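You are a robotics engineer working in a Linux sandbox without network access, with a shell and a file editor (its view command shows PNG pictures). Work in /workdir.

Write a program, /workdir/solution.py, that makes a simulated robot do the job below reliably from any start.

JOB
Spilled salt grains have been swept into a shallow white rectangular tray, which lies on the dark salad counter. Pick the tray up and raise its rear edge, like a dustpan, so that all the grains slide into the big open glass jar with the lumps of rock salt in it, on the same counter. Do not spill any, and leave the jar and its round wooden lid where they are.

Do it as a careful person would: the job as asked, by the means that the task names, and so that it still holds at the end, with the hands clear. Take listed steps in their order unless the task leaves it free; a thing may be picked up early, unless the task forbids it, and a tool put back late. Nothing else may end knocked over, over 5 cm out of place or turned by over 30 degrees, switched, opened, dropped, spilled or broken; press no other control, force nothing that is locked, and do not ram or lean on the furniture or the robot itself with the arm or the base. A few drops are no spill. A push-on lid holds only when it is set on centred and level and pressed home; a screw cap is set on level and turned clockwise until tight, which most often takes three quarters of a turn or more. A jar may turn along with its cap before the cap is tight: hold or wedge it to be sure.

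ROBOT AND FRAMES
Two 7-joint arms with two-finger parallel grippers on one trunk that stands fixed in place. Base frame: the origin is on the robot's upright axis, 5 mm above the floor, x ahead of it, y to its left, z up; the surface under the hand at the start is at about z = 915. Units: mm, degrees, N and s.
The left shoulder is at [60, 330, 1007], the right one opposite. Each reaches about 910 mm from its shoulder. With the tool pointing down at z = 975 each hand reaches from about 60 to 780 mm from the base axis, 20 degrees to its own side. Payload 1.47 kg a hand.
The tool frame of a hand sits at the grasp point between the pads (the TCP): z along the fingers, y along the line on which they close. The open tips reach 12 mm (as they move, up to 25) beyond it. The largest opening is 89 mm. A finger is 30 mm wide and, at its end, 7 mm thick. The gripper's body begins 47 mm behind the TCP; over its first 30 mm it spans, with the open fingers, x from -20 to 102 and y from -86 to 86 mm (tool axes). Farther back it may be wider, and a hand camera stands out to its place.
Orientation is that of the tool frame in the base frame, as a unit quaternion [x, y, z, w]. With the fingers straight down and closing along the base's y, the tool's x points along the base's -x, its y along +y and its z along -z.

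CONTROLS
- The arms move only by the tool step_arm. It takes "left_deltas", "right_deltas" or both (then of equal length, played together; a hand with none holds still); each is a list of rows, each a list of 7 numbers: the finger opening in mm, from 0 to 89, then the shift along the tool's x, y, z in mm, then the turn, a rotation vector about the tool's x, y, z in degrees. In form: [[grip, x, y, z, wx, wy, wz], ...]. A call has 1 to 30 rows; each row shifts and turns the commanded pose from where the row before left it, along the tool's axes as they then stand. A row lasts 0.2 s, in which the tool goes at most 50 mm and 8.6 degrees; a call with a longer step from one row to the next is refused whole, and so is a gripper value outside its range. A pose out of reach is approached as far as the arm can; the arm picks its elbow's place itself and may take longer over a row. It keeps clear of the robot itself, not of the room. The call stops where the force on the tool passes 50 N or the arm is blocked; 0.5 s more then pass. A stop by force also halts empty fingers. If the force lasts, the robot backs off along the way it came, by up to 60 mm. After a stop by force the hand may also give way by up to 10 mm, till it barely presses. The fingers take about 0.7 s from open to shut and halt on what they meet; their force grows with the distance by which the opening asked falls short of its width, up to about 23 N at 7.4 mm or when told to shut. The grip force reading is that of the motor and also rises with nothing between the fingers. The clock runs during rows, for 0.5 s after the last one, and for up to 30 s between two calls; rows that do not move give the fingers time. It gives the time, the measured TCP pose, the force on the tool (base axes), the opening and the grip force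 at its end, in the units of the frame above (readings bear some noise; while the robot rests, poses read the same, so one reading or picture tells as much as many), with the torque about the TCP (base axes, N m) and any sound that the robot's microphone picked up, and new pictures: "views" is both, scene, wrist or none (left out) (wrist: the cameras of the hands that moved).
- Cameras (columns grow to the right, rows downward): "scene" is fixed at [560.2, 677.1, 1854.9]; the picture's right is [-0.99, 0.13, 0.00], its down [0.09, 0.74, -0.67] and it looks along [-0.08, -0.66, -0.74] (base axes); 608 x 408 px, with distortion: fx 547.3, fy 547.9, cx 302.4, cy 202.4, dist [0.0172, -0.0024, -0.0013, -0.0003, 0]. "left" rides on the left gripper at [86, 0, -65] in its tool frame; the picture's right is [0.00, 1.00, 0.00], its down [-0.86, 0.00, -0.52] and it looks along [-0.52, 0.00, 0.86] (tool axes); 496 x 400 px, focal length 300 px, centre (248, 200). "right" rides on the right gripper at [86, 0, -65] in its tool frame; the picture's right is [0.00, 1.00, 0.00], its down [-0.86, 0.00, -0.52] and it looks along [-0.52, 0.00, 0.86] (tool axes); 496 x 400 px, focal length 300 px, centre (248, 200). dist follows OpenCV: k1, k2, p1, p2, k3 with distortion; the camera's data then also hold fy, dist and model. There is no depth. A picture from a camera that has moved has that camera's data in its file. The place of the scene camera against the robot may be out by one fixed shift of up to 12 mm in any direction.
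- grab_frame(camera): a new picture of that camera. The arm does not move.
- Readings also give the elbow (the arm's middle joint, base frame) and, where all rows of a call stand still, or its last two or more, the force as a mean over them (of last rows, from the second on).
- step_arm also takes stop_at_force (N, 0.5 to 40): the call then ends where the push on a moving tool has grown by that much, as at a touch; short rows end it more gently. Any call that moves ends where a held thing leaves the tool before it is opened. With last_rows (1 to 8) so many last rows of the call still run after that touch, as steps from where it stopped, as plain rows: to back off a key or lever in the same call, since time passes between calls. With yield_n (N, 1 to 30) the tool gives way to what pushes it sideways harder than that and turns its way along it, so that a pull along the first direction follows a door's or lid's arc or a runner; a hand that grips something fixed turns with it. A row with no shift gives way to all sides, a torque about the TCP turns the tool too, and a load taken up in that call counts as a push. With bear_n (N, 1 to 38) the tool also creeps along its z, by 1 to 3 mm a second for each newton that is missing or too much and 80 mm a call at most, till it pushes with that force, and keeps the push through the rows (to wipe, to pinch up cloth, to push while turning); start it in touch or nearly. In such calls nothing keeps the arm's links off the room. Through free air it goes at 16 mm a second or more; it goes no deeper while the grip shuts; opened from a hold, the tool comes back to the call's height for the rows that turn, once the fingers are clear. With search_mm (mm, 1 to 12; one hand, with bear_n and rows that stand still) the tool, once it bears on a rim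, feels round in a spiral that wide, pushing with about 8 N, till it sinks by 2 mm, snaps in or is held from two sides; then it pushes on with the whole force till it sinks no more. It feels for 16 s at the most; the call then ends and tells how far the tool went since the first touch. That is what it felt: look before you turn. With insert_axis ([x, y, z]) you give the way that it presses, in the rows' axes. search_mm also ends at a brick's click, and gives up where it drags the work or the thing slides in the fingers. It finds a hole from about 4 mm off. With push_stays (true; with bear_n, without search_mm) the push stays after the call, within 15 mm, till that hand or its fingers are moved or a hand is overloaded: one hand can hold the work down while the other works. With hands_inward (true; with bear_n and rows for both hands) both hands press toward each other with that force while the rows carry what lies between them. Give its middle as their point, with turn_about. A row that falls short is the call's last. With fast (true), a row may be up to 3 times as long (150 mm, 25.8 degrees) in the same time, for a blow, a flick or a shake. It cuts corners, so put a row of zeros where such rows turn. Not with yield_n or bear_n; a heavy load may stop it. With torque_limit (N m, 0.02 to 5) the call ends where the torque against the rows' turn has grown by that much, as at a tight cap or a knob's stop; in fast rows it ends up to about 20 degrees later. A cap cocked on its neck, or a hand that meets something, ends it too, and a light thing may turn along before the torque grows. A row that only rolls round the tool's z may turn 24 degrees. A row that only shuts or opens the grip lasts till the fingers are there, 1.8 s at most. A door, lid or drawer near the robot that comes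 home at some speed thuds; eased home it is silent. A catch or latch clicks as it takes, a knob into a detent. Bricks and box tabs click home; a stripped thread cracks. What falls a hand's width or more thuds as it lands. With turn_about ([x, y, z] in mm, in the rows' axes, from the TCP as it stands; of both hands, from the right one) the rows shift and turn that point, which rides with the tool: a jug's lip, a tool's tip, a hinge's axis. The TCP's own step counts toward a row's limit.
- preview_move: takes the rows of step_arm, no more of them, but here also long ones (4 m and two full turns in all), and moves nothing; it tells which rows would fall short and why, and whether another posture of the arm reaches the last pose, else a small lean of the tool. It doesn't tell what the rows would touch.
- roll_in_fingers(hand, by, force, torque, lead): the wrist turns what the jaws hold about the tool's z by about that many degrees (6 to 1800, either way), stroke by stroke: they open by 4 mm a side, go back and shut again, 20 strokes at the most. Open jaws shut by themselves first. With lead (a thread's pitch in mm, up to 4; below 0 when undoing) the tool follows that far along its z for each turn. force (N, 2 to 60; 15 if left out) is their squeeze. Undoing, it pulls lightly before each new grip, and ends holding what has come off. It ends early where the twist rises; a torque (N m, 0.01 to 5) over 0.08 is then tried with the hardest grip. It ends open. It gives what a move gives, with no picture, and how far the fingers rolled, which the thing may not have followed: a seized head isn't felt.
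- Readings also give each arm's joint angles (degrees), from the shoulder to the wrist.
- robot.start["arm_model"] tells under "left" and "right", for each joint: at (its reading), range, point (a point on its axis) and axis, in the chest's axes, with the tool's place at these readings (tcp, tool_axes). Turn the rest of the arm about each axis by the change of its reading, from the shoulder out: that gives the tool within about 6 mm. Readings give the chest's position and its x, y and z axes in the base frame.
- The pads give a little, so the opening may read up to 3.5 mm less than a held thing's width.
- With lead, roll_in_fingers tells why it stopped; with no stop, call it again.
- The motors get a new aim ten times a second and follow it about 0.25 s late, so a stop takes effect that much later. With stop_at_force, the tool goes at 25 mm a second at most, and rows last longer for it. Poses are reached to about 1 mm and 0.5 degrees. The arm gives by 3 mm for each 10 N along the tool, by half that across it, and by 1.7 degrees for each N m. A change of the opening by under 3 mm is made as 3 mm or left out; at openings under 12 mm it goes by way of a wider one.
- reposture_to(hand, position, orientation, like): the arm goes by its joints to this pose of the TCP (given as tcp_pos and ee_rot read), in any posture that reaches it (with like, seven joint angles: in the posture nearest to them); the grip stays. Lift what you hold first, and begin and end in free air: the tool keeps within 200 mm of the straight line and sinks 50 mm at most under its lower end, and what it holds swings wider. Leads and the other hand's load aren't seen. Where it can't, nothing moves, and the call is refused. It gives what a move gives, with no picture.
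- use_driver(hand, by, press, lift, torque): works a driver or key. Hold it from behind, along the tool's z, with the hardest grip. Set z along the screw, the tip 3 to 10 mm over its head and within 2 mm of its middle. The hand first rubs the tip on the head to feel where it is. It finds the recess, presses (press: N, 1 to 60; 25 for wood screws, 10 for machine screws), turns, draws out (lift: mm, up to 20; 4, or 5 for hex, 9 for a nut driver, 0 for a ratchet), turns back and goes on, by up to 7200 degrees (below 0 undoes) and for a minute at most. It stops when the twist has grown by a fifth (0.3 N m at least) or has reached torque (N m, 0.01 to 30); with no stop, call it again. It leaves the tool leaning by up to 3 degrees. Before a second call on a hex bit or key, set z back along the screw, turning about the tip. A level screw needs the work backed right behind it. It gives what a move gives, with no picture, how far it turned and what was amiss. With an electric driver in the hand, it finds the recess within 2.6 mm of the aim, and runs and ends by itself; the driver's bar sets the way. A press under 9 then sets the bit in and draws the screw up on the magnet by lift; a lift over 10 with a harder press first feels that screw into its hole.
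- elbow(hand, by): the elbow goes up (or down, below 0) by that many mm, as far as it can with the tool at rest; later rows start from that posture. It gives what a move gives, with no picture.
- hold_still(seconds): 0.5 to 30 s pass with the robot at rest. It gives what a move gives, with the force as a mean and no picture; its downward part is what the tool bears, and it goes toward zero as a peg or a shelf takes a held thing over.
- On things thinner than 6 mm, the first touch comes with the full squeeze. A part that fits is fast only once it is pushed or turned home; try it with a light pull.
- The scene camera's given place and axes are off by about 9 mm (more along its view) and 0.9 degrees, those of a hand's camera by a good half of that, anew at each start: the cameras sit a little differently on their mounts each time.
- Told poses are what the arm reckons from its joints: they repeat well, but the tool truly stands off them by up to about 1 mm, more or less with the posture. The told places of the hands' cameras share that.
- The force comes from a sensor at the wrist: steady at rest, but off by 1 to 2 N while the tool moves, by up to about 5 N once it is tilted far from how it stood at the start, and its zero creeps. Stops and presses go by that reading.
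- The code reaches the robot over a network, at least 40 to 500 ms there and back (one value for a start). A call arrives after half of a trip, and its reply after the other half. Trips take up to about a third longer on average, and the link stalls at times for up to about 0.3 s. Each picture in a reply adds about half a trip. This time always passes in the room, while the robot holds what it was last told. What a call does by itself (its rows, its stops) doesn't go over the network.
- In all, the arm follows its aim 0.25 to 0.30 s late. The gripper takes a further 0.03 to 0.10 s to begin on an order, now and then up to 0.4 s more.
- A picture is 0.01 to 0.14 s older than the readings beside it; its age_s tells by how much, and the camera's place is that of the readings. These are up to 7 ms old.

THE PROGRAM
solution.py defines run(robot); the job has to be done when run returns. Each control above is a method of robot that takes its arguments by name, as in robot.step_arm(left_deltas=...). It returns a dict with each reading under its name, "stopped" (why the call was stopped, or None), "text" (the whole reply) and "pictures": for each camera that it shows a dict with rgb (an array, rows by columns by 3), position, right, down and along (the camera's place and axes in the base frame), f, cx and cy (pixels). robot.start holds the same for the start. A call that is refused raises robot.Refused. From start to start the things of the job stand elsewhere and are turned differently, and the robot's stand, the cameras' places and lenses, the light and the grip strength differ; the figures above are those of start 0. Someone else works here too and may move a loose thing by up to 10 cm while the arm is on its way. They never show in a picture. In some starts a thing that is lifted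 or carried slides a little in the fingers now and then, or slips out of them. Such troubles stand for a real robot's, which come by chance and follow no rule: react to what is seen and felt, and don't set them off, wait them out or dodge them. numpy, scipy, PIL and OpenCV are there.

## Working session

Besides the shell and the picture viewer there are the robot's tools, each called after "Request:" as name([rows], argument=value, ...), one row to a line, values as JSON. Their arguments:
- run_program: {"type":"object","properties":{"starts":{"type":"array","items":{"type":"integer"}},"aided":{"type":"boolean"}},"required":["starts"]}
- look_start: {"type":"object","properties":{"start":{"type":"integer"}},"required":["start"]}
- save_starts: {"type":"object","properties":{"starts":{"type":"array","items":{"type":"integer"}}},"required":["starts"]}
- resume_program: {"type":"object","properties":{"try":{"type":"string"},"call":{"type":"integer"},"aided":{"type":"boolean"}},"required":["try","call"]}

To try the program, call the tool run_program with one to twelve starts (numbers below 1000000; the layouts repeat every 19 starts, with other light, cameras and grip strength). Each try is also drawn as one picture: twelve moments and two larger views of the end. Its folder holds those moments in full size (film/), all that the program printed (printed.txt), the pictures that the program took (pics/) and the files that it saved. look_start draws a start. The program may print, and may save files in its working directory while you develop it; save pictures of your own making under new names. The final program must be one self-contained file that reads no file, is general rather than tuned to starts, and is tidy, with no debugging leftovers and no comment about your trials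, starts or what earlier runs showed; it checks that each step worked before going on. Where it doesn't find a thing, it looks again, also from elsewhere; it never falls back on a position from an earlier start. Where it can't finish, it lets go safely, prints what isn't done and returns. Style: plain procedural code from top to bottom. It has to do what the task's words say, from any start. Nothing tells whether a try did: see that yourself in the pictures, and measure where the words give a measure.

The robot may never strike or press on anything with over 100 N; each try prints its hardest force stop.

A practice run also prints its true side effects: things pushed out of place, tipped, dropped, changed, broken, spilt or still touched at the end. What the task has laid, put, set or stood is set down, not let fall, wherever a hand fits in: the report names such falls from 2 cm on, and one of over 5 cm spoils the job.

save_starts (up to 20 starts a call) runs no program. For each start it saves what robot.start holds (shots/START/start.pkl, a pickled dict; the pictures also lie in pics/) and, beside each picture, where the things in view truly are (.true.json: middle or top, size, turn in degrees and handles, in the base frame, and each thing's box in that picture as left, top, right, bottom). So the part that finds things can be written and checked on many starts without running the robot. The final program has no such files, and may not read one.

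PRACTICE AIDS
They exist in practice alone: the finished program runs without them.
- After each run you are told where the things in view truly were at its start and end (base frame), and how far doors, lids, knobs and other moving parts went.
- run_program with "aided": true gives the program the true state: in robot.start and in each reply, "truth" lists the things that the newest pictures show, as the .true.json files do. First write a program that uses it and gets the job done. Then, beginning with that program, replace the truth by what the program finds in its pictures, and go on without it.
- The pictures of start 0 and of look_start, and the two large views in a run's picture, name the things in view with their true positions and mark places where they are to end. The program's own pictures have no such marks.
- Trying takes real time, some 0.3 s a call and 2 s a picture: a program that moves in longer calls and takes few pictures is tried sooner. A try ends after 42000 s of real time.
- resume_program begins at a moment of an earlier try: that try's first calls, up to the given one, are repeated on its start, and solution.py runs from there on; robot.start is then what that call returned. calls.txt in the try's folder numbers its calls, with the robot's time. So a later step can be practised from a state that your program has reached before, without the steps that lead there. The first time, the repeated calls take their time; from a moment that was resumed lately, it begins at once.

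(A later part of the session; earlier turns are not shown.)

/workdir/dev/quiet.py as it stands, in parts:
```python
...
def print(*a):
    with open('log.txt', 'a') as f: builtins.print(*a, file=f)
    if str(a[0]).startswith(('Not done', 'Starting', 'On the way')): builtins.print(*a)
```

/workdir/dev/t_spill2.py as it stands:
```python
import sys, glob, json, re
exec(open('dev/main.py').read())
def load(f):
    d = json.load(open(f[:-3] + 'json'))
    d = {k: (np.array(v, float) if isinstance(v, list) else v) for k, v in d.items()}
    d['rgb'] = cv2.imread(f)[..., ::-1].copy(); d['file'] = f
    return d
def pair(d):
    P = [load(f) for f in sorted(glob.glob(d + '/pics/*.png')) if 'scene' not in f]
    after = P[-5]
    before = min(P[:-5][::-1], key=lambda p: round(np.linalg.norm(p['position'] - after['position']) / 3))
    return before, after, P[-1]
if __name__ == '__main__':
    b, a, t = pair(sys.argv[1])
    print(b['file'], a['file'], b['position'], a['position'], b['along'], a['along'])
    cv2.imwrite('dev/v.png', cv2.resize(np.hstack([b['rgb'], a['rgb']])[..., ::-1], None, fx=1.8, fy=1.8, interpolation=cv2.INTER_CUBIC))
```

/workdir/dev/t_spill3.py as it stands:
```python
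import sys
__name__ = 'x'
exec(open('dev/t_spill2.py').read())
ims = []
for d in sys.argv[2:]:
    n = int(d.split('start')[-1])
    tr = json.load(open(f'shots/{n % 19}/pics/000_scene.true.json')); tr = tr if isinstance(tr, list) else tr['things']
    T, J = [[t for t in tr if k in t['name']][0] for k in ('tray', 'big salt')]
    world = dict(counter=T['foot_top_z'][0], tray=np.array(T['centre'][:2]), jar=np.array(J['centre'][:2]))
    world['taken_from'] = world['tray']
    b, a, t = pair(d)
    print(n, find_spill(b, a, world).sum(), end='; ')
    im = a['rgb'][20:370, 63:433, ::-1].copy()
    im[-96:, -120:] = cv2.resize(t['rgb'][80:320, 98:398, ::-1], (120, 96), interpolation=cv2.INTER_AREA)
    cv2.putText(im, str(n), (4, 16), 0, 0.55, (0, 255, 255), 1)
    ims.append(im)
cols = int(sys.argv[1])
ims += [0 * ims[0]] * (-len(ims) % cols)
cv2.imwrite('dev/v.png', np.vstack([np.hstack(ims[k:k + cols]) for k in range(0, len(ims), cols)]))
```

View /workdir/dev/v.png

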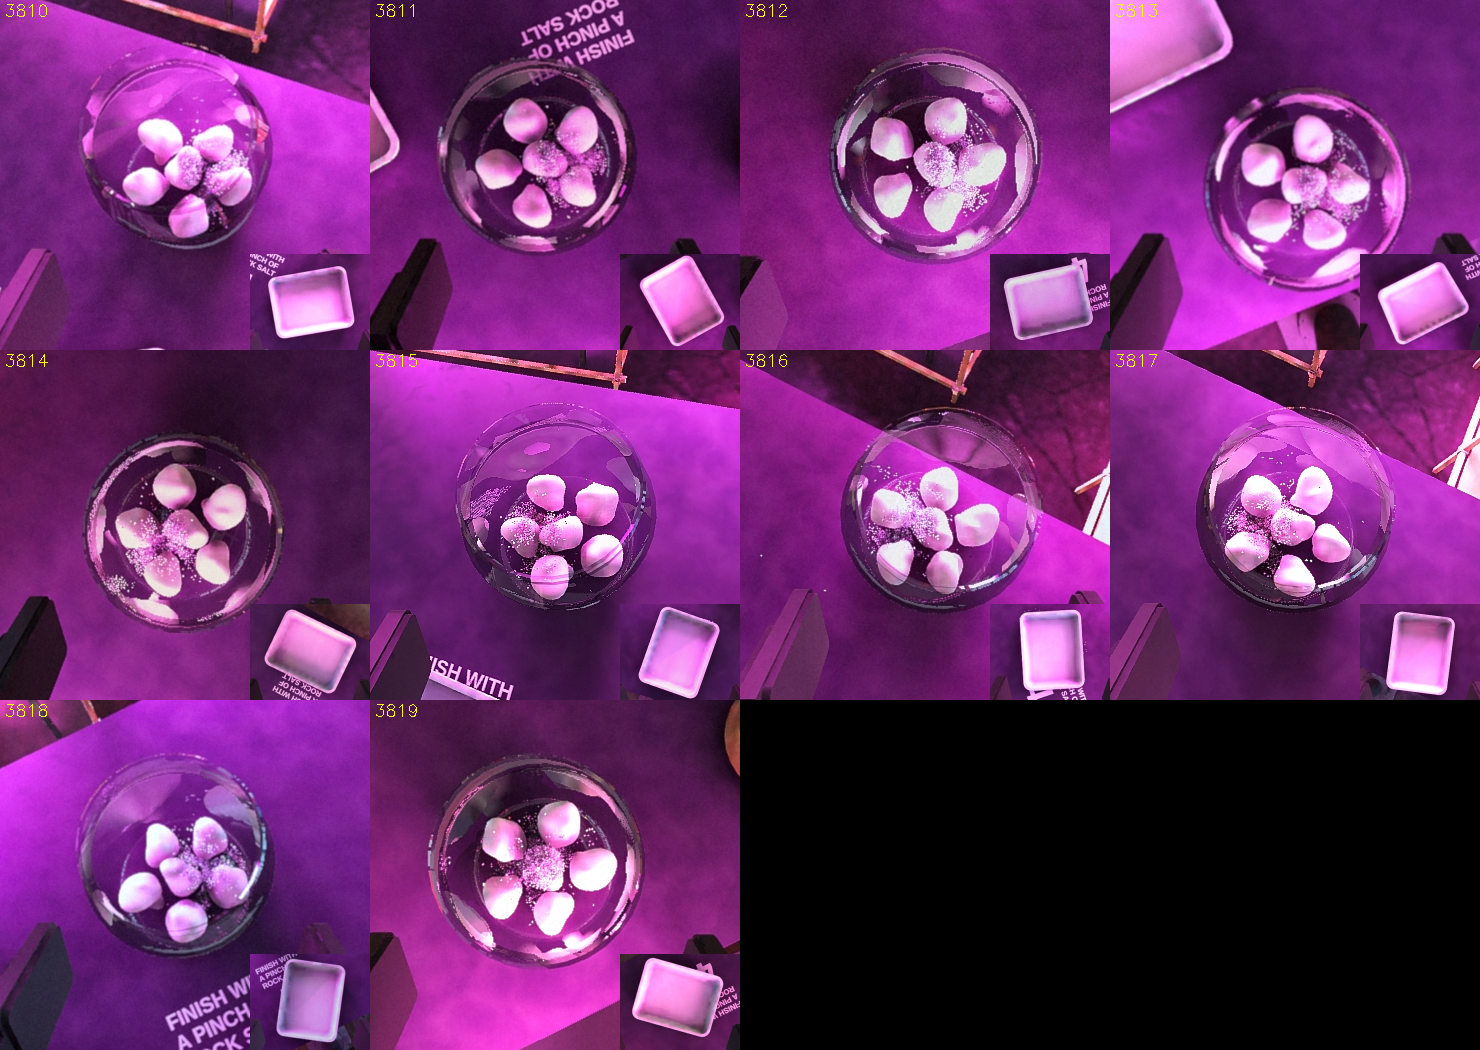

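```bash
cd /workdir && ls runs/050_start3816/pics/*.png | xargs -n1 basename | tr '\n' ' '; python3 - <<'E'
import cv2, numpy as np, glob
d='runs/050_start3816/pics/'
a=cv2.imread(d+'161_right.png'); b=cv2.imread(d+'168_right.png')
s=sorted(glob.glob(d+'*scene.png'))[-1]; print(s)
s=cv2.imread(s)
top=cv2.resize(np.hstack([a,b]),None,fx=1.6,fy=1.6,interpolation=cv2.INTER_CUBIC)
s=cv2.resize(s[40:330,60:560],(top.shape[1],int(290*top.shape[1]/500)),interpolation=cv2.INTER_CUBIC)
cv2.imwrite('dev/v.png',np.vstack([top,s]))
E
```

```text
000_left.png 000_right.png 000_scene.png 004_right.png 007_right.png 009_right.png 012_right.png 015_right.png 018_right.png 020_right.png 023_right.png 024_scene.png 025_left.png 030_scene.png 031_left.png 032_right.png 034_right.png 049_right.png 051_right.png 052_scene.png 053_left.png 058_scene.png 059_left.png 060_right.png 062_right.png 071_scene.png 072_left.png 079_right.png 082_right.png 084_right.png 085_scene.png 086_left.png 091_scene.png 092_left.png 093_right.png 095_right.png 108_right.png 111_right.png 112_scene.png 113_left.png 118_scene.png 119_left.png 120_right.png 122_right.png 130_scene.png 131_left.png 133_scene.png 134_left.png 136_scene.png 137_left.png 139_scene.png 140_left.png 152_right.png 153_right.png 154_right.png 161_right.png 165_right.png 166_right.png 167_right.png 168_right.png runs/050_start3816/pics/139_scene.png
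```

View /workdir/dev/v.png

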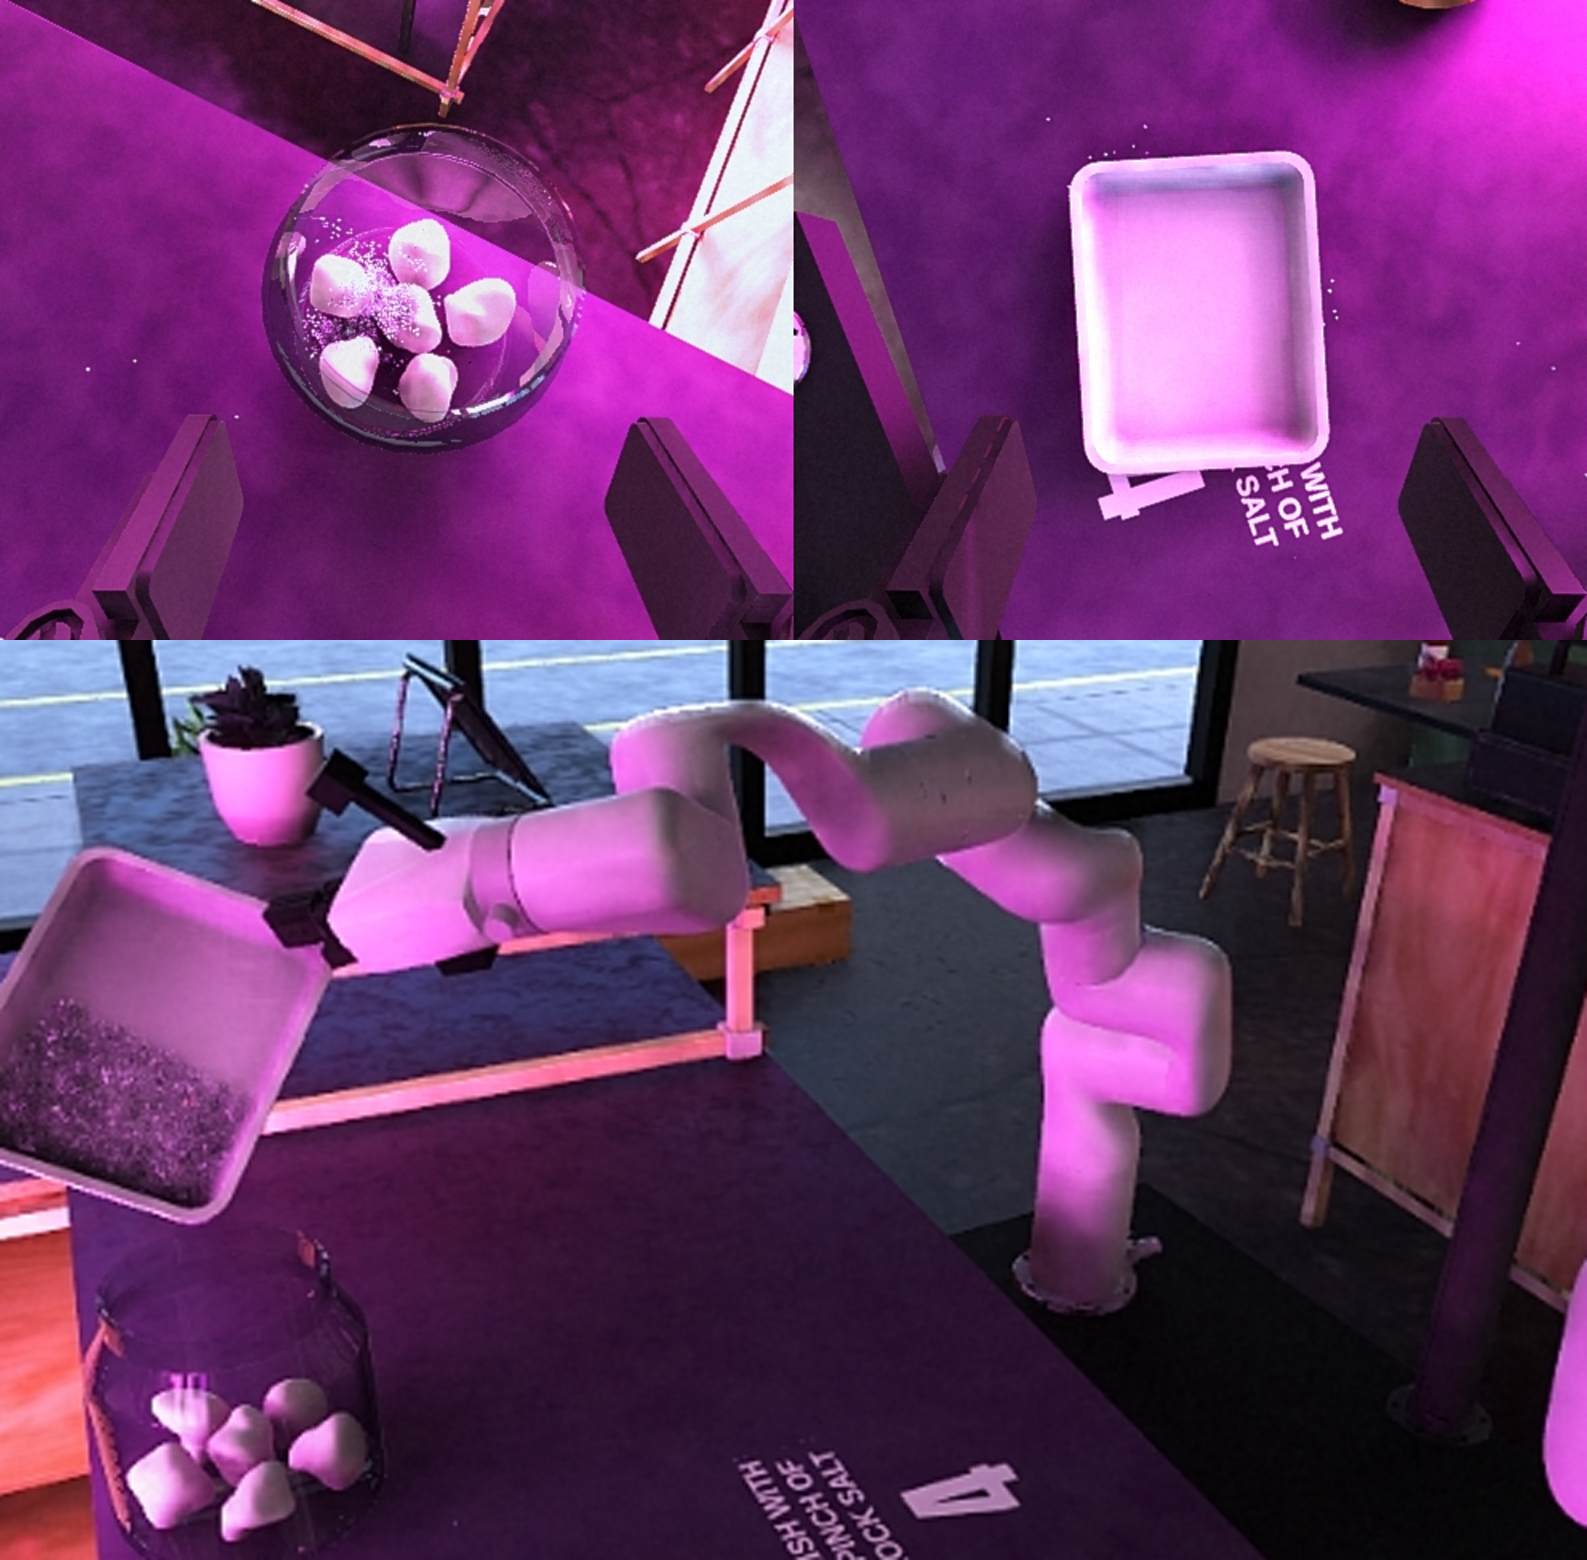

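```bash
cd /workdir && python3 - <<'E'
import cv2, numpy as np, glob
d='runs/050_start3816/pics/'
ims=[]
for n in ['020_right','049_right','079_right','082_right','108_right','111_right','120_right','152_right','165_right']:
    a=cv2.imread(d+n+'.png'); cv2.putText(a,n,(4,16),0,0.55,(0,255,255),1); ims.append(a)
cv2.imwrite('dev/v.png',np.vstack([np.hstack(ims[k:k+3]) for k in (0,3,6)]))
E
cut -c1-150 runs/050_start3816/calls.txt | sed -n 34,48p; echo; cut -c1-150 runs/050_start3816/calls.txt | sed -n 62,78p; echo;  cut -c1-150 runs/050_start3816/calls.txt | sed -n 95,107p
```

```text
34 72.5 s step_arm
35 74.2 s step_arm
36 75.4 s reposture_to
37 78.6 s reposture_to
38 78.9 s grab_frame
39 81.5 s reposture_to
40 81.9 s grab_frame
41 82.4 s grab_frame
42 82.9 s grab_frame
43 89.2 s reposture_to
44 90.9 s step_arm
45 91.2 s preview_move
46 91.5 s grab_frame
47 92.0 s grab_frame
48 92.6 s grab_frame

62 115.3 s reposture_to
63 118.3 s reposture_to
64 118.7 s grab_frame
65 120.8 s reposture_to
66 121.2 s grab_frame
67 123.6 s reposture_to
68 123.9 s grab_frame
69 124.5 s grab_frame
70 125.0 s grab_frame
71 131.1 s reposture_to
72 132.8 s step_arm
73 133.1 s preview_move
74 133.4 s grab_frame
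75 133.9 s grab_frame
76 134.5 s grab_frame
77 136.8 s step_arm
78 137.2 s grab_frame

95 171.2 s step_arm
96 171.6 s preview_move
97 171.9 s grab_frame
98 172.4 s grab_frame
99 172.9 s grab_frame
100 175.3 s step_arm
101 175.6 s grab_frame
102 178.6 s step_arm
103 180.1 s step_arm
104 182.9 s step_arm
105 184.0 s step_arm
106 186.2 s step_arm
107 189.1 s step_arm
```

View /workdir/dev/v.png

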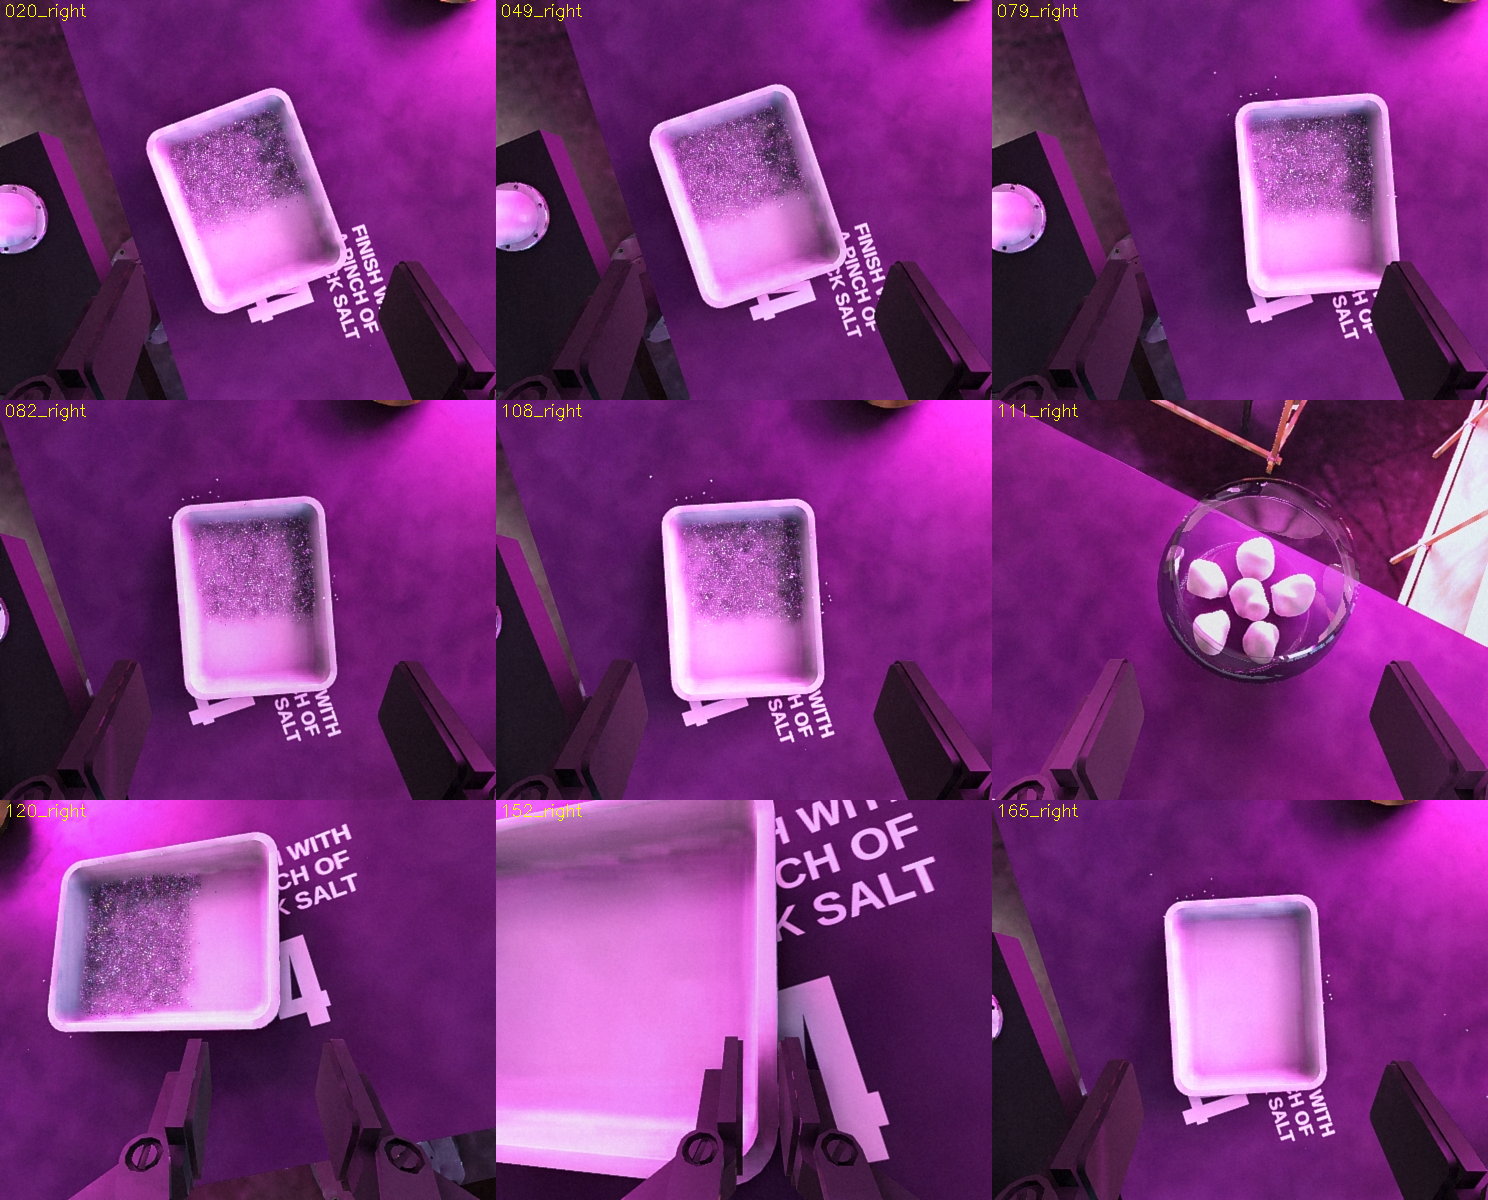

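Request:
run_program(starts=[3820,3821,3822,3823,3824,3825,3826,3827,3828,3829])

```text
start 3820: the program ran to its end; ended at 204 s after 148 calls; force stops 0; side effects: none; picture: runs/051_start3820/film.png
truly, at the start (base frame, mm): shallow salad tray middle [874.0, -22.0, 937.0], turned 98.0 degrees; big salt jar middle [431.0, 110.0, 1010.0], turned 156.0 degrees; rock salt lump middle [382.0, 132.0, 956.0], turned 156.0 degrees; rock salt lump middle [395.0, 71.0, 956.0], turned -154.0 degrees; rock salt lump middle [431.0, 111.0, 956.0], turned 46.0 degrees; rock salt lump middle [437.0, 162.0, 956.0], turned -4.0 degrees; rock salt lump middle [457.0, 64.0, 956.0], turned -104.0 degrees; rock salt lump middle [482.0, 121.0, 956.0], turned -54.0 degrees
truly, at the end (base frame, mm): shallow salad tray middle [726.0, -3.0, 937.0], turned 90.0 degrees; big salt jar middle [431.0, 110.0, 1010.0], turned 156.0 degrees; rock salt lump middle [457.0, 64.0, 956.0], turned -104.0 degrees; rock salt lump middle [482.0, 121.0, 956.0], turned -54.0 degrees; rock salt lump middle [431.0, 111.0, 956.0], turned 46.0 degrees; rock salt lump middle [395.0, 71.0, 956.0], turned -154.0 degrees; rock salt lump middle [437.0, 162.0, 956.0], turned -4.0 degrees; rock salt lump middle [382.0, 132.0, 956.0], turned 156.0 degrees
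Starting over: the tray slipped out of the fingers
Starting over: the tray slipped out of the fingers
Starting over: the tray slipped out of the fingers
The grains are in the jar, and the empty tray lies on the counter.

start 3821: the program ran to its end; ended at 125 s after 70 calls; force stops 0; side effects: none; picture: runs/051_start3821/film.png
truly, at the start (base frame, mm): shallow salad tray middle [777.0, 149.0, 932.0], turned -56.0 degrees; big salt jar middle [393.0, -132.0, 1006.0], turned 41.0 degrees; rock salt lump middle [340.0, -136.0, 951.0], turned 141.0 degrees; rock salt lump middle [372.0, -83.0, 951.0], turned 91.0 degrees; rock salt lump middle [380.0, -183.0, 951.0], turned -169.0 degrees; rock salt lump middle [393.0, -133.0, 951.0], turned -69.0 degrees; rock salt lump middle [433.0, -97.0, 951.0], turned 41.0 degrees; rock salt lump middle [437.0, -159.0, 951.0], turned -119.0 degrees
truly, at the end (base frame, mm): shallow salad tray middle [777.0, 149.0, 932.0], turned -56.0 degrees; big salt jar middle [393.0, -132.0, 1006.0], turned 41.0 degrees; wooden jar lid middle [446.0, -399.0, 939.0], turned 86.0 degrees
The grains are in the jar, and the empty tray lies on the counter.

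start 3822: the program ran to its end; ended at 144 s after 68 calls; force stops 0; side effects: none; picture: runs/051_start3822/film.png
truly, at the start (base frame, mm): shallow salad tray middle [781.0, 37.0, 933.0], turned -172.0 degrees; big salt jar middle [524.0, 82.0, 1006.0], turned 101.0 degrees; rock salt lump middle [472.0, 89.0, 952.0], turned 151.0 degrees
truly, at the end (base frame, mm): shallow salad tray middle [782.0, 37.0, 933.0], turned -172.0 degrees; big salt jar middle [524.0, 82.0, 1006.0], turned 101.0 degrees; rock salt lump middle [562.0, 46.0, 952.0], turned -109.0 degrees; rock salt lump middle [570.0, 106.0, 952.0], turned -59.0 degrees; rock salt lump middle [525.0, 82.0, 952.0], turned -9.0 degrees; rock salt lump middle [501.0, 35.0, 952.0], turned -159.0 degrees; rock salt lump middle [515.0, 134.0, 952.0], turned 101.0 degrees; rock salt lump middle [472.0, 89.0, 952.0], turned 151.0 degrees; wooden jar lid middle [509.0, -248.0, 940.0], turned 86.0 degrees
The grains are in the jar, and the empty tray lies on the counter.

start 3823: the program ran to its end; ended at 118 s after 68 calls; force stops 0; side effects: none; picture: runs/051_start3823/film.png
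truly, at the start (base frame, mm): shallow salad tray middle [694.0, 247.0, 936.0], turned 137.0 degrees; big salt jar middle [540.0, -8.0, 1009.0], turned 6.0 degrees; wooden jar lid middle [359.0, -432.0, 943.0], turned 92.0 degrees; rock salt lump middle [501.0, -42.0, 955.0], turned 156.0 degrees
truly, at the end (base frame, mm): shallow salad tray middle [691.0, 241.0, 936.0], turned 137.0 degrees; big salt jar middle [540.0, -8.0, 1009.0], turned 6.0 degrees; rock salt lump middle [551.0, 44.0, 955.0], turned 56.0 degrees; rock salt lump middle [593.0, -2.0, 955.0], turned 6.0 degrees; rock salt lump middle [494.0, 19.0, 955.0], turned 106.0 degrees; rock salt lump middle [540.0, -9.0, 955.0], turned -104.0 degrees; rock salt lump middle [560.0, -55.0, 955.0], turned -154.0 degrees; wooden jar lid middle [359.0, -432.0, 943.0], turned 92.0 degrees; rock salt lump middle [501.0, -42.0, 955.0], turned 156.0 degrees
The grains are in the jar, and the empty tray lies on the counter.

start 3824: the program ran to its end; ended at 122 s after 68 calls; force stops 0; side effects: none; picture: runs/051_start3824/film.png
truly, at the start (base frame, mm): shallow salad tray middle [761.0, 356.0, 934.0], turned 174.0 degrees; big salt jar middle [413.0, 114.0, 1008.0], turned -18.0 degrees; wooden jar lid middle [546.0, -333.0, 941.0], turned 96.0 degrees; rock salt lump middle [383.0, 157.0, 953.0], turned 82.0 degrees; rock salt lump middle [363.0, 98.0, 953.0], turned 132.0 degrees
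truly, at the end (base frame, mm): shallow salad tray middle [762.0, 355.0, 934.0], turned 174.0 degrees; big salt jar middle [413.0, 114.0, 1008.0], turned -18.0 degrees; rock salt lump middle [445.0, 156.0, 953.0], turned 32.0 degrees; rock salt lump middle [464.0, 97.0, 953.0], turned -18.0 degrees
The grains are in the jar, and the empty tray lies on the counter.

start 3825: the program ran to its end; ended at 116 s after 68 calls; force stops 0; side effects: none; picture: runs/051_start3825/film.png
truly, at the start (base frame, mm): shallow salad tray middle [670.0, 228.0, 927.0], turned 46.0 degrees; big salt jar middle [390.0, 162.0, 1001.0], turned 0.0 degrees; wooden jar lid middle [330.0, -426.0, 934.0], turned 91.0 degrees; rock salt lump middle [346.0, 190.0, 946.0], turned 99.0 degrees; rock salt lump middle [350.0, 127.0, 946.0], turned 150.0 degrees; rock salt lump middle [389.0, 163.0, 946.0], turned -111.0 degrees; rock salt lump middle [405.0, 214.0, 946.0], turned 50.0 degrees; rock salt lump middle [403.0, 114.0, 946.0], turned -160.0 degrees
truly, at the end (base frame, mm): shallow salad tray middle [671.0, 228.0, 927.0], turned 46.0 degrees; big salt jar middle [390.0, 162.0, 1001.0], turned 0.0 degrees; rock salt lump middle [442.0, 163.0, 946.0], turned 0.0 degrees; rock salt lump middle [405.0, 214.0, 946.0], turned 50.0 degrees; rock salt lump middle [389.0, 163.0, 946.0], turned -111.0 degrees; rock salt lump middle [403.0, 114.0, 946.0], turned -160.0 degrees; rock salt lump middle [346.0, 190.0, 946.0], turned 99.0 degrees; rock salt lump middle [350.0, 127.0, 946.0], turned 150.0 degrees; wooden jar lid middle [330.0, -426.0, 934.0], turned 91.0 degrees
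The grains are in the jar, and the empty tray lies on the counter.

start 3826: the program ran to its end; ended at 138 s after 68 calls; force stops 0; side effects: none; picture: runs/051_start3826/film.png
truly, at the start (base frame, mm): shallow salad tray middle [736.0, 161.0, 925.0], turned 43.0 degrees; big salt jar middle [439.0, -124.0, 999.0], turned -63.0 degrees; rock salt lump middle [393.0, -100.0, 944.0], turned 87.0 degrees; rock salt lump middle [402.0, -161.0, 944.0], turned 137.0 degrees; rock salt lump middle [438.0, -125.0, 944.0], turned -173.0 degrees; rock salt lump middle [448.0, -72.0, 944.0], turned 37.0 degrees; rock salt lump middle [463.0, -172.0, 944.0], turned -63.0 degrees; rock salt lump middle [492.0, -116.0, 944.0], turned -13.0 degrees
truly, at the end (base frame, mm): shallow salad tray middle [729.0, 152.0, 925.0], turned 43.0 degrees; big salt jar middle [439.0, -124.0, 999.0], turned -63.0 degrees; wooden jar lid middle [364.0, -422.0, 932.0], turned 87.0 degrees; rock salt lump middle [448.0, -72.0, 944.0], turned 37.0 degrees; rock salt lump middle [492.0, -116.0, 944.0], turned -13.0 degrees
The grains are in the jar, and the empty tray lies on the counter.

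start 3827: the program ran to its end; ended at 141 s after 68 calls; force stops 0; side effects: none; picture: runs/051_start3827/film.png
truly, at the start (base frame, mm): shallow salad tray middle [433.0, -122.0, 925.0], turned 11.0 degrees; big salt jar middle [820.0, 99.0, 999.0], turned -129.0 degrees
truly, at the end (base frame, mm): shallow salad tray middle [431.0, -122.0, 925.0], turned 11.0 degrees; big salt jar middle [820.0, 99.0, 999.0], turned -129.0 degrees; menu stand middle [412.0, -801.0, 1187.0], turned -89.0 degrees
The grains are in the jar, and the empty tray lies on the counter.

start 3828: the program ran to its end; ended at 148 s after 68 calls; force stops 0; side effects: none; picture: runs/051_start3828/film.png
truly, at the start (base frame, mm): shallow salad tray middle [508.0, -219.0, 940.0], turned 103.0 degrees; big salt jar middle [876.0, -233.0, 1013.0], turned 59.0 degrees; iced tea dispenser clasp middle [552.0, 655.0, 1261.0], turned to 0.0 degrees (shut 0.0, open 100.0); iced tea dispenser tap middle [481.0, 647.0, 1041.0], turned to 0.0 degrees (shut 0.0, open 90.0)
truly, at the end (base frame, mm): shallow salad tray middle [508.0, -219.0, 940.0], turned 103.0 degrees; big salt jar middle [876.0, -233.0, 1013.0], turned 59.0 degrees; iced tea dispenser clasp middle [552.0, 655.0, 1261.0], turned to 0.0 degrees (shut 0.0, open 100.0); iced tea dispenser lid middle [628.0, 664.0, 1273.0], turned to -0.0 degrees (shut 0.0, open 125.0); iced tea dispenser tap middle [481.0, 647.0, 1041.0], turned to 0.0 degrees (shut 0.0, open 90.0); rock salt lump middle [827.0, -253.0, 959.0], turned 159.0 degrees; rock salt lump middle [842.0, -193.0, 959.0], turned 109.0 degrees
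truly, parts that move: iced tea dispenser clasp turns from 0 (shut) to 100 (open) degrees: 0 at the start, 0 to 0 on the way, 0 at the end; iced tea dispenser tap turns from 0 (shut) to 90 (open) degrees: 0 at the start, 0 to 0 on the way, 0 at the end; iced tea dispenser lid turns from 0 (shut) to 125 (open) degrees: -0 at the start, -0 to -0 on the way, -0 at the end
The grains are in the jar, and the empty tray lies on the counter.

start 3829: the program ran to its end; ended at 138 s after 69 calls; force stops 0; side effects: none; picture: runs/051_start3829/film.png
truly, at the start (base frame, mm): shallow salad tray middle [549.0, -32.0, 939.0], turned 122.0 degrees; big salt jar middle [869.0, -26.0, 1013.0], turned -14.0 degrees
truly, at the end (base frame, mm): shallow salad tray middle [548.0, -36.0, 939.0], turned 122.0 degrees; big salt jar middle [869.0, -26.0, 1013.0], turned -14.0 degrees; rock salt lump middle [820.0, -45.0, 958.0], turned 136.0 degrees; rock salt lump middle [835.0, 15.0, 958.0], turned 86.0 degrees; rock salt lump middle [868.0, -27.0, 958.0], turned -124.0 degrees; rock salt lump middle [871.0, -78.0, 958.0], turned -174.0 degrees
The grains are in the jar, and the empty tray lies on the counter.
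```

```bash
cd /workdir && python3 dev/t_spill3.py 4 runs/051_*
```

```text
3820 23; 3821 0; 3822 2; 3823 0; 3824 0; 3825 1; 3826 0; 3827 1; 3828 0; 3829 0; 
```

View /workdir/dev/v.png

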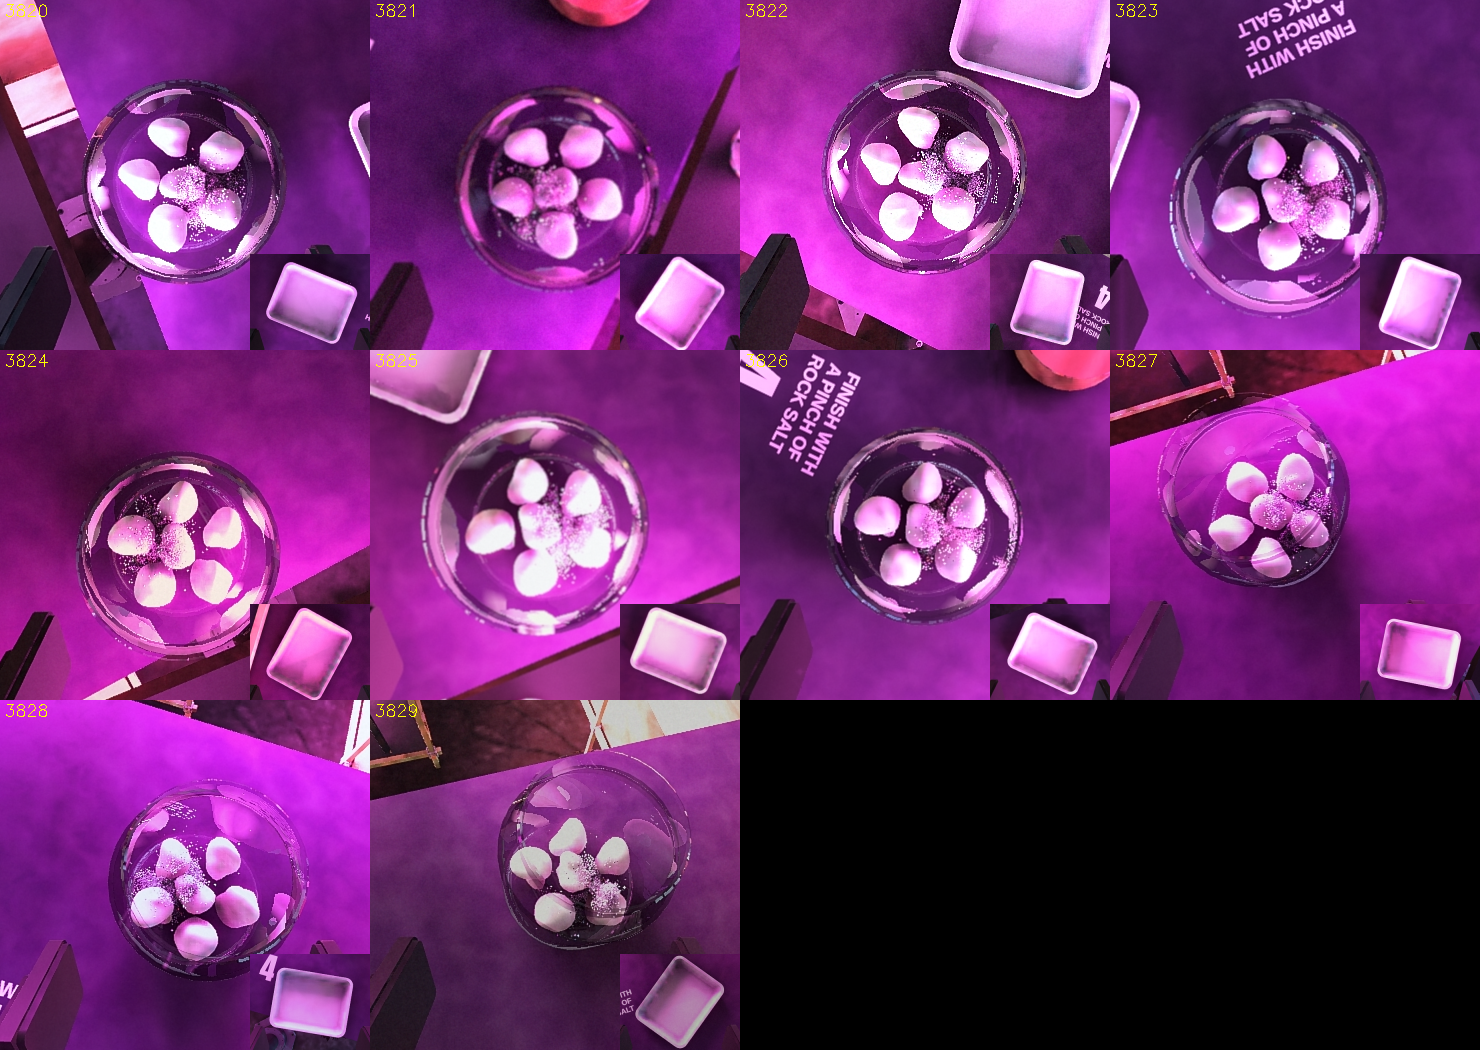

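```bash
cd /workdir && ls runs/051_start3820/pics/*.png | xargs -n1 basename | tr '\n' ' '; echo; cat runs/051_start3820/calls.txt | awk '{printf "%s:%s:%s ", $1,$2,$4}'
```

```text
000_left.png 000_right.png 000_scene.png 004_right.png 007_right.png 009_right.png 012_right.png 015_right.png 017_right.png 020_right.png 022_right.png 023_scene.png 024_left.png 028_scene.png 029_left.png 030_right.png 032_right.png 041_scene.png 042_left.png 049_right.png 052_right.png 053_scene.png 054_left.png 059_scene.png 060_left.png 061_right.png 063_right.png 072_scene.png 073_left.png 080_right.png 083_right.png 084_scene.png 085_left.png 089_scene.png 090_left.png 091_right.png 093_right.png 102_scene.png 103_left.png 110_right.png 112_right.png 115_right.png 116_scene.png 117_left.png 121_scene.png 122_left.png 123_right.png 125_right.png 133_scene.png 134_left.png 136_scene.png 137_left.png 139_scene.png 140_left.png 142_scene.png 143_left.png 156_right.png 157_right.png 158_right.png 165_right.png 168_right.png 169_right.png 170_right.png 171_right.png 
1:7.3:reposture_to 2:10.9:reposture_to 3:10.9:grab_frame 4:13.1:reposture_to 5:13.1:grab_frame 6:16.1:reposture_to 7:16.1:grab_frame 8:19.1:reposture_to 9:19.2:grab_frame 10:25.1:reposture_to 11:25.2:grab_frame 12:28.8:reposture_to 13:28.8:grab_frame 14:30.6:reposture_to 15:30.6:grab_frame 16:32.8:reposture_to 17:32.9:grab_frame 18:33.0:grab_frame 19:33.1:grab_frame 20:36.0:reposture_to 21:37.5:step_arm 22:37.6:preview_move 23:37.7:grab_frame 24:37.8:grab_frame 25:37.9:grab_frame 26:40.6:step_arm 27:40.7:grab_frame 28:43.2:step_arm 29:44.4:step_arm 30:46.7:step_arm 31:47.5:step_arm 32:48.7:step_arm 33:50.5:step_arm 34:50.5:grab_frame 35:50.7:grab_frame 36:52.5:step_arm 37:54.3:step_arm 38:55.7:step_arm 39:56.6:reposture_to 40:58.8:reposture_to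 41:58.8:grab_frame 42:61.0:reposture_to 43:61.1:grab_frame 44:61.2:grab_frame 45:61.3:grab_frame 46:64.9:reposture_to 47:66.5:step_arm 48:66.6:preview_move 49:66.6:grab_frame 50:66.7:grab_frame 51:66.9:grab_frame 52:69.0:step_arm 53:69.0:grab_frame 54:72.3:step_arm 55:73.7:step_arm 56:75.5:step_arm 57:76.3:step_arm 58:77.7:step_arm 59:80.2:step_arm 60:80.3:grab_frame 61:80.4:grab_frame 62:82.5:step_arm 63:84.0:step_arm 64:85.4:step_arm 65:86.3:reposture_to 66:89.8:reposture_to 67:89.9:grab_frame 68:92.1:reposture_to 69:92.2:grab_frame 70:92.3:grab_frame 71:92.4:grab_frame 72:94.7:reposture_to 73:96.1:step_arm 74:96.2:preview_move 75:96.2:grab_frame 76:96.3:grab_frame 77:96.4:grab_frame 78:98.5:step_arm 79:98.5:grab_frame 80:101.1:step_arm 81:102.5:step_arm 82:104.4:step_arm 83:105.2:step_arm 84:106.4:step_arm 85:108.3:step_arm 86:108.4:grab_frame 87:108.5:grab_frame 88:110.8:step_arm 89:112.4:step_arm 90:113.8:step_arm 91:114.6:reposture_to 92:116.9:reposture_to 93:117.0:grab_frame 94:118.9:reposture_to 95:118.9:grab_frame 96:121.3:reposture_to 97:121.4:grab_frame 98:121.5:grab_frame 99:121.6:grab_frame 100:124.7:reposture_to 101:126.8:step_arm 102:126.9:preview_move 103:127.0:grab_frame 104:127.0:grab_frame 105:127.2:grab_frame 106:129.1:step_arm 107:129.2:grab_frame 108:131.7:step_arm 109:132.9:step_arm 110:134.8:step_arm 111:135.7:step_arm 112:137.0:step_arm 113:138.8:step_arm 114:138.9:grab_frame 115:139.0:grab_frame 116:143.6:step_arm 117:143.6:grab_frame 118:143.7:grab_frame 119:148.1:step_arm 120:148.2:grab_frame 121:148.3:grab_frame 122:152.8:step_arm 123:152.9:grab_frame 124:153.0:grab_frame 125:160.0:step_arm 126:166.7:step_arm 127:170.7:step_arm 128:172.8:hold_still 129:172.8:preview_move 130:179.4:step_arm 131:184.0:step_arm 132:188.9:step_arm 133:190.6:step_arm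 134:190.6:grab_frame 135:190.7:grab_frame 136:190.8:grab_frame 137:191.9:step_arm 138:193.3:step_arm 139:195.8:step_arm 140:197.2:step_arm 141:198.9:reposture_to 142:199.0:grab_frame 143:200.1:reposture_to 144:202.7:reposture_to 145:202.8:grab_frame 146:203.3:grab_frame 147:203.4:grab_frame 148:203.5:grab_frame 
```

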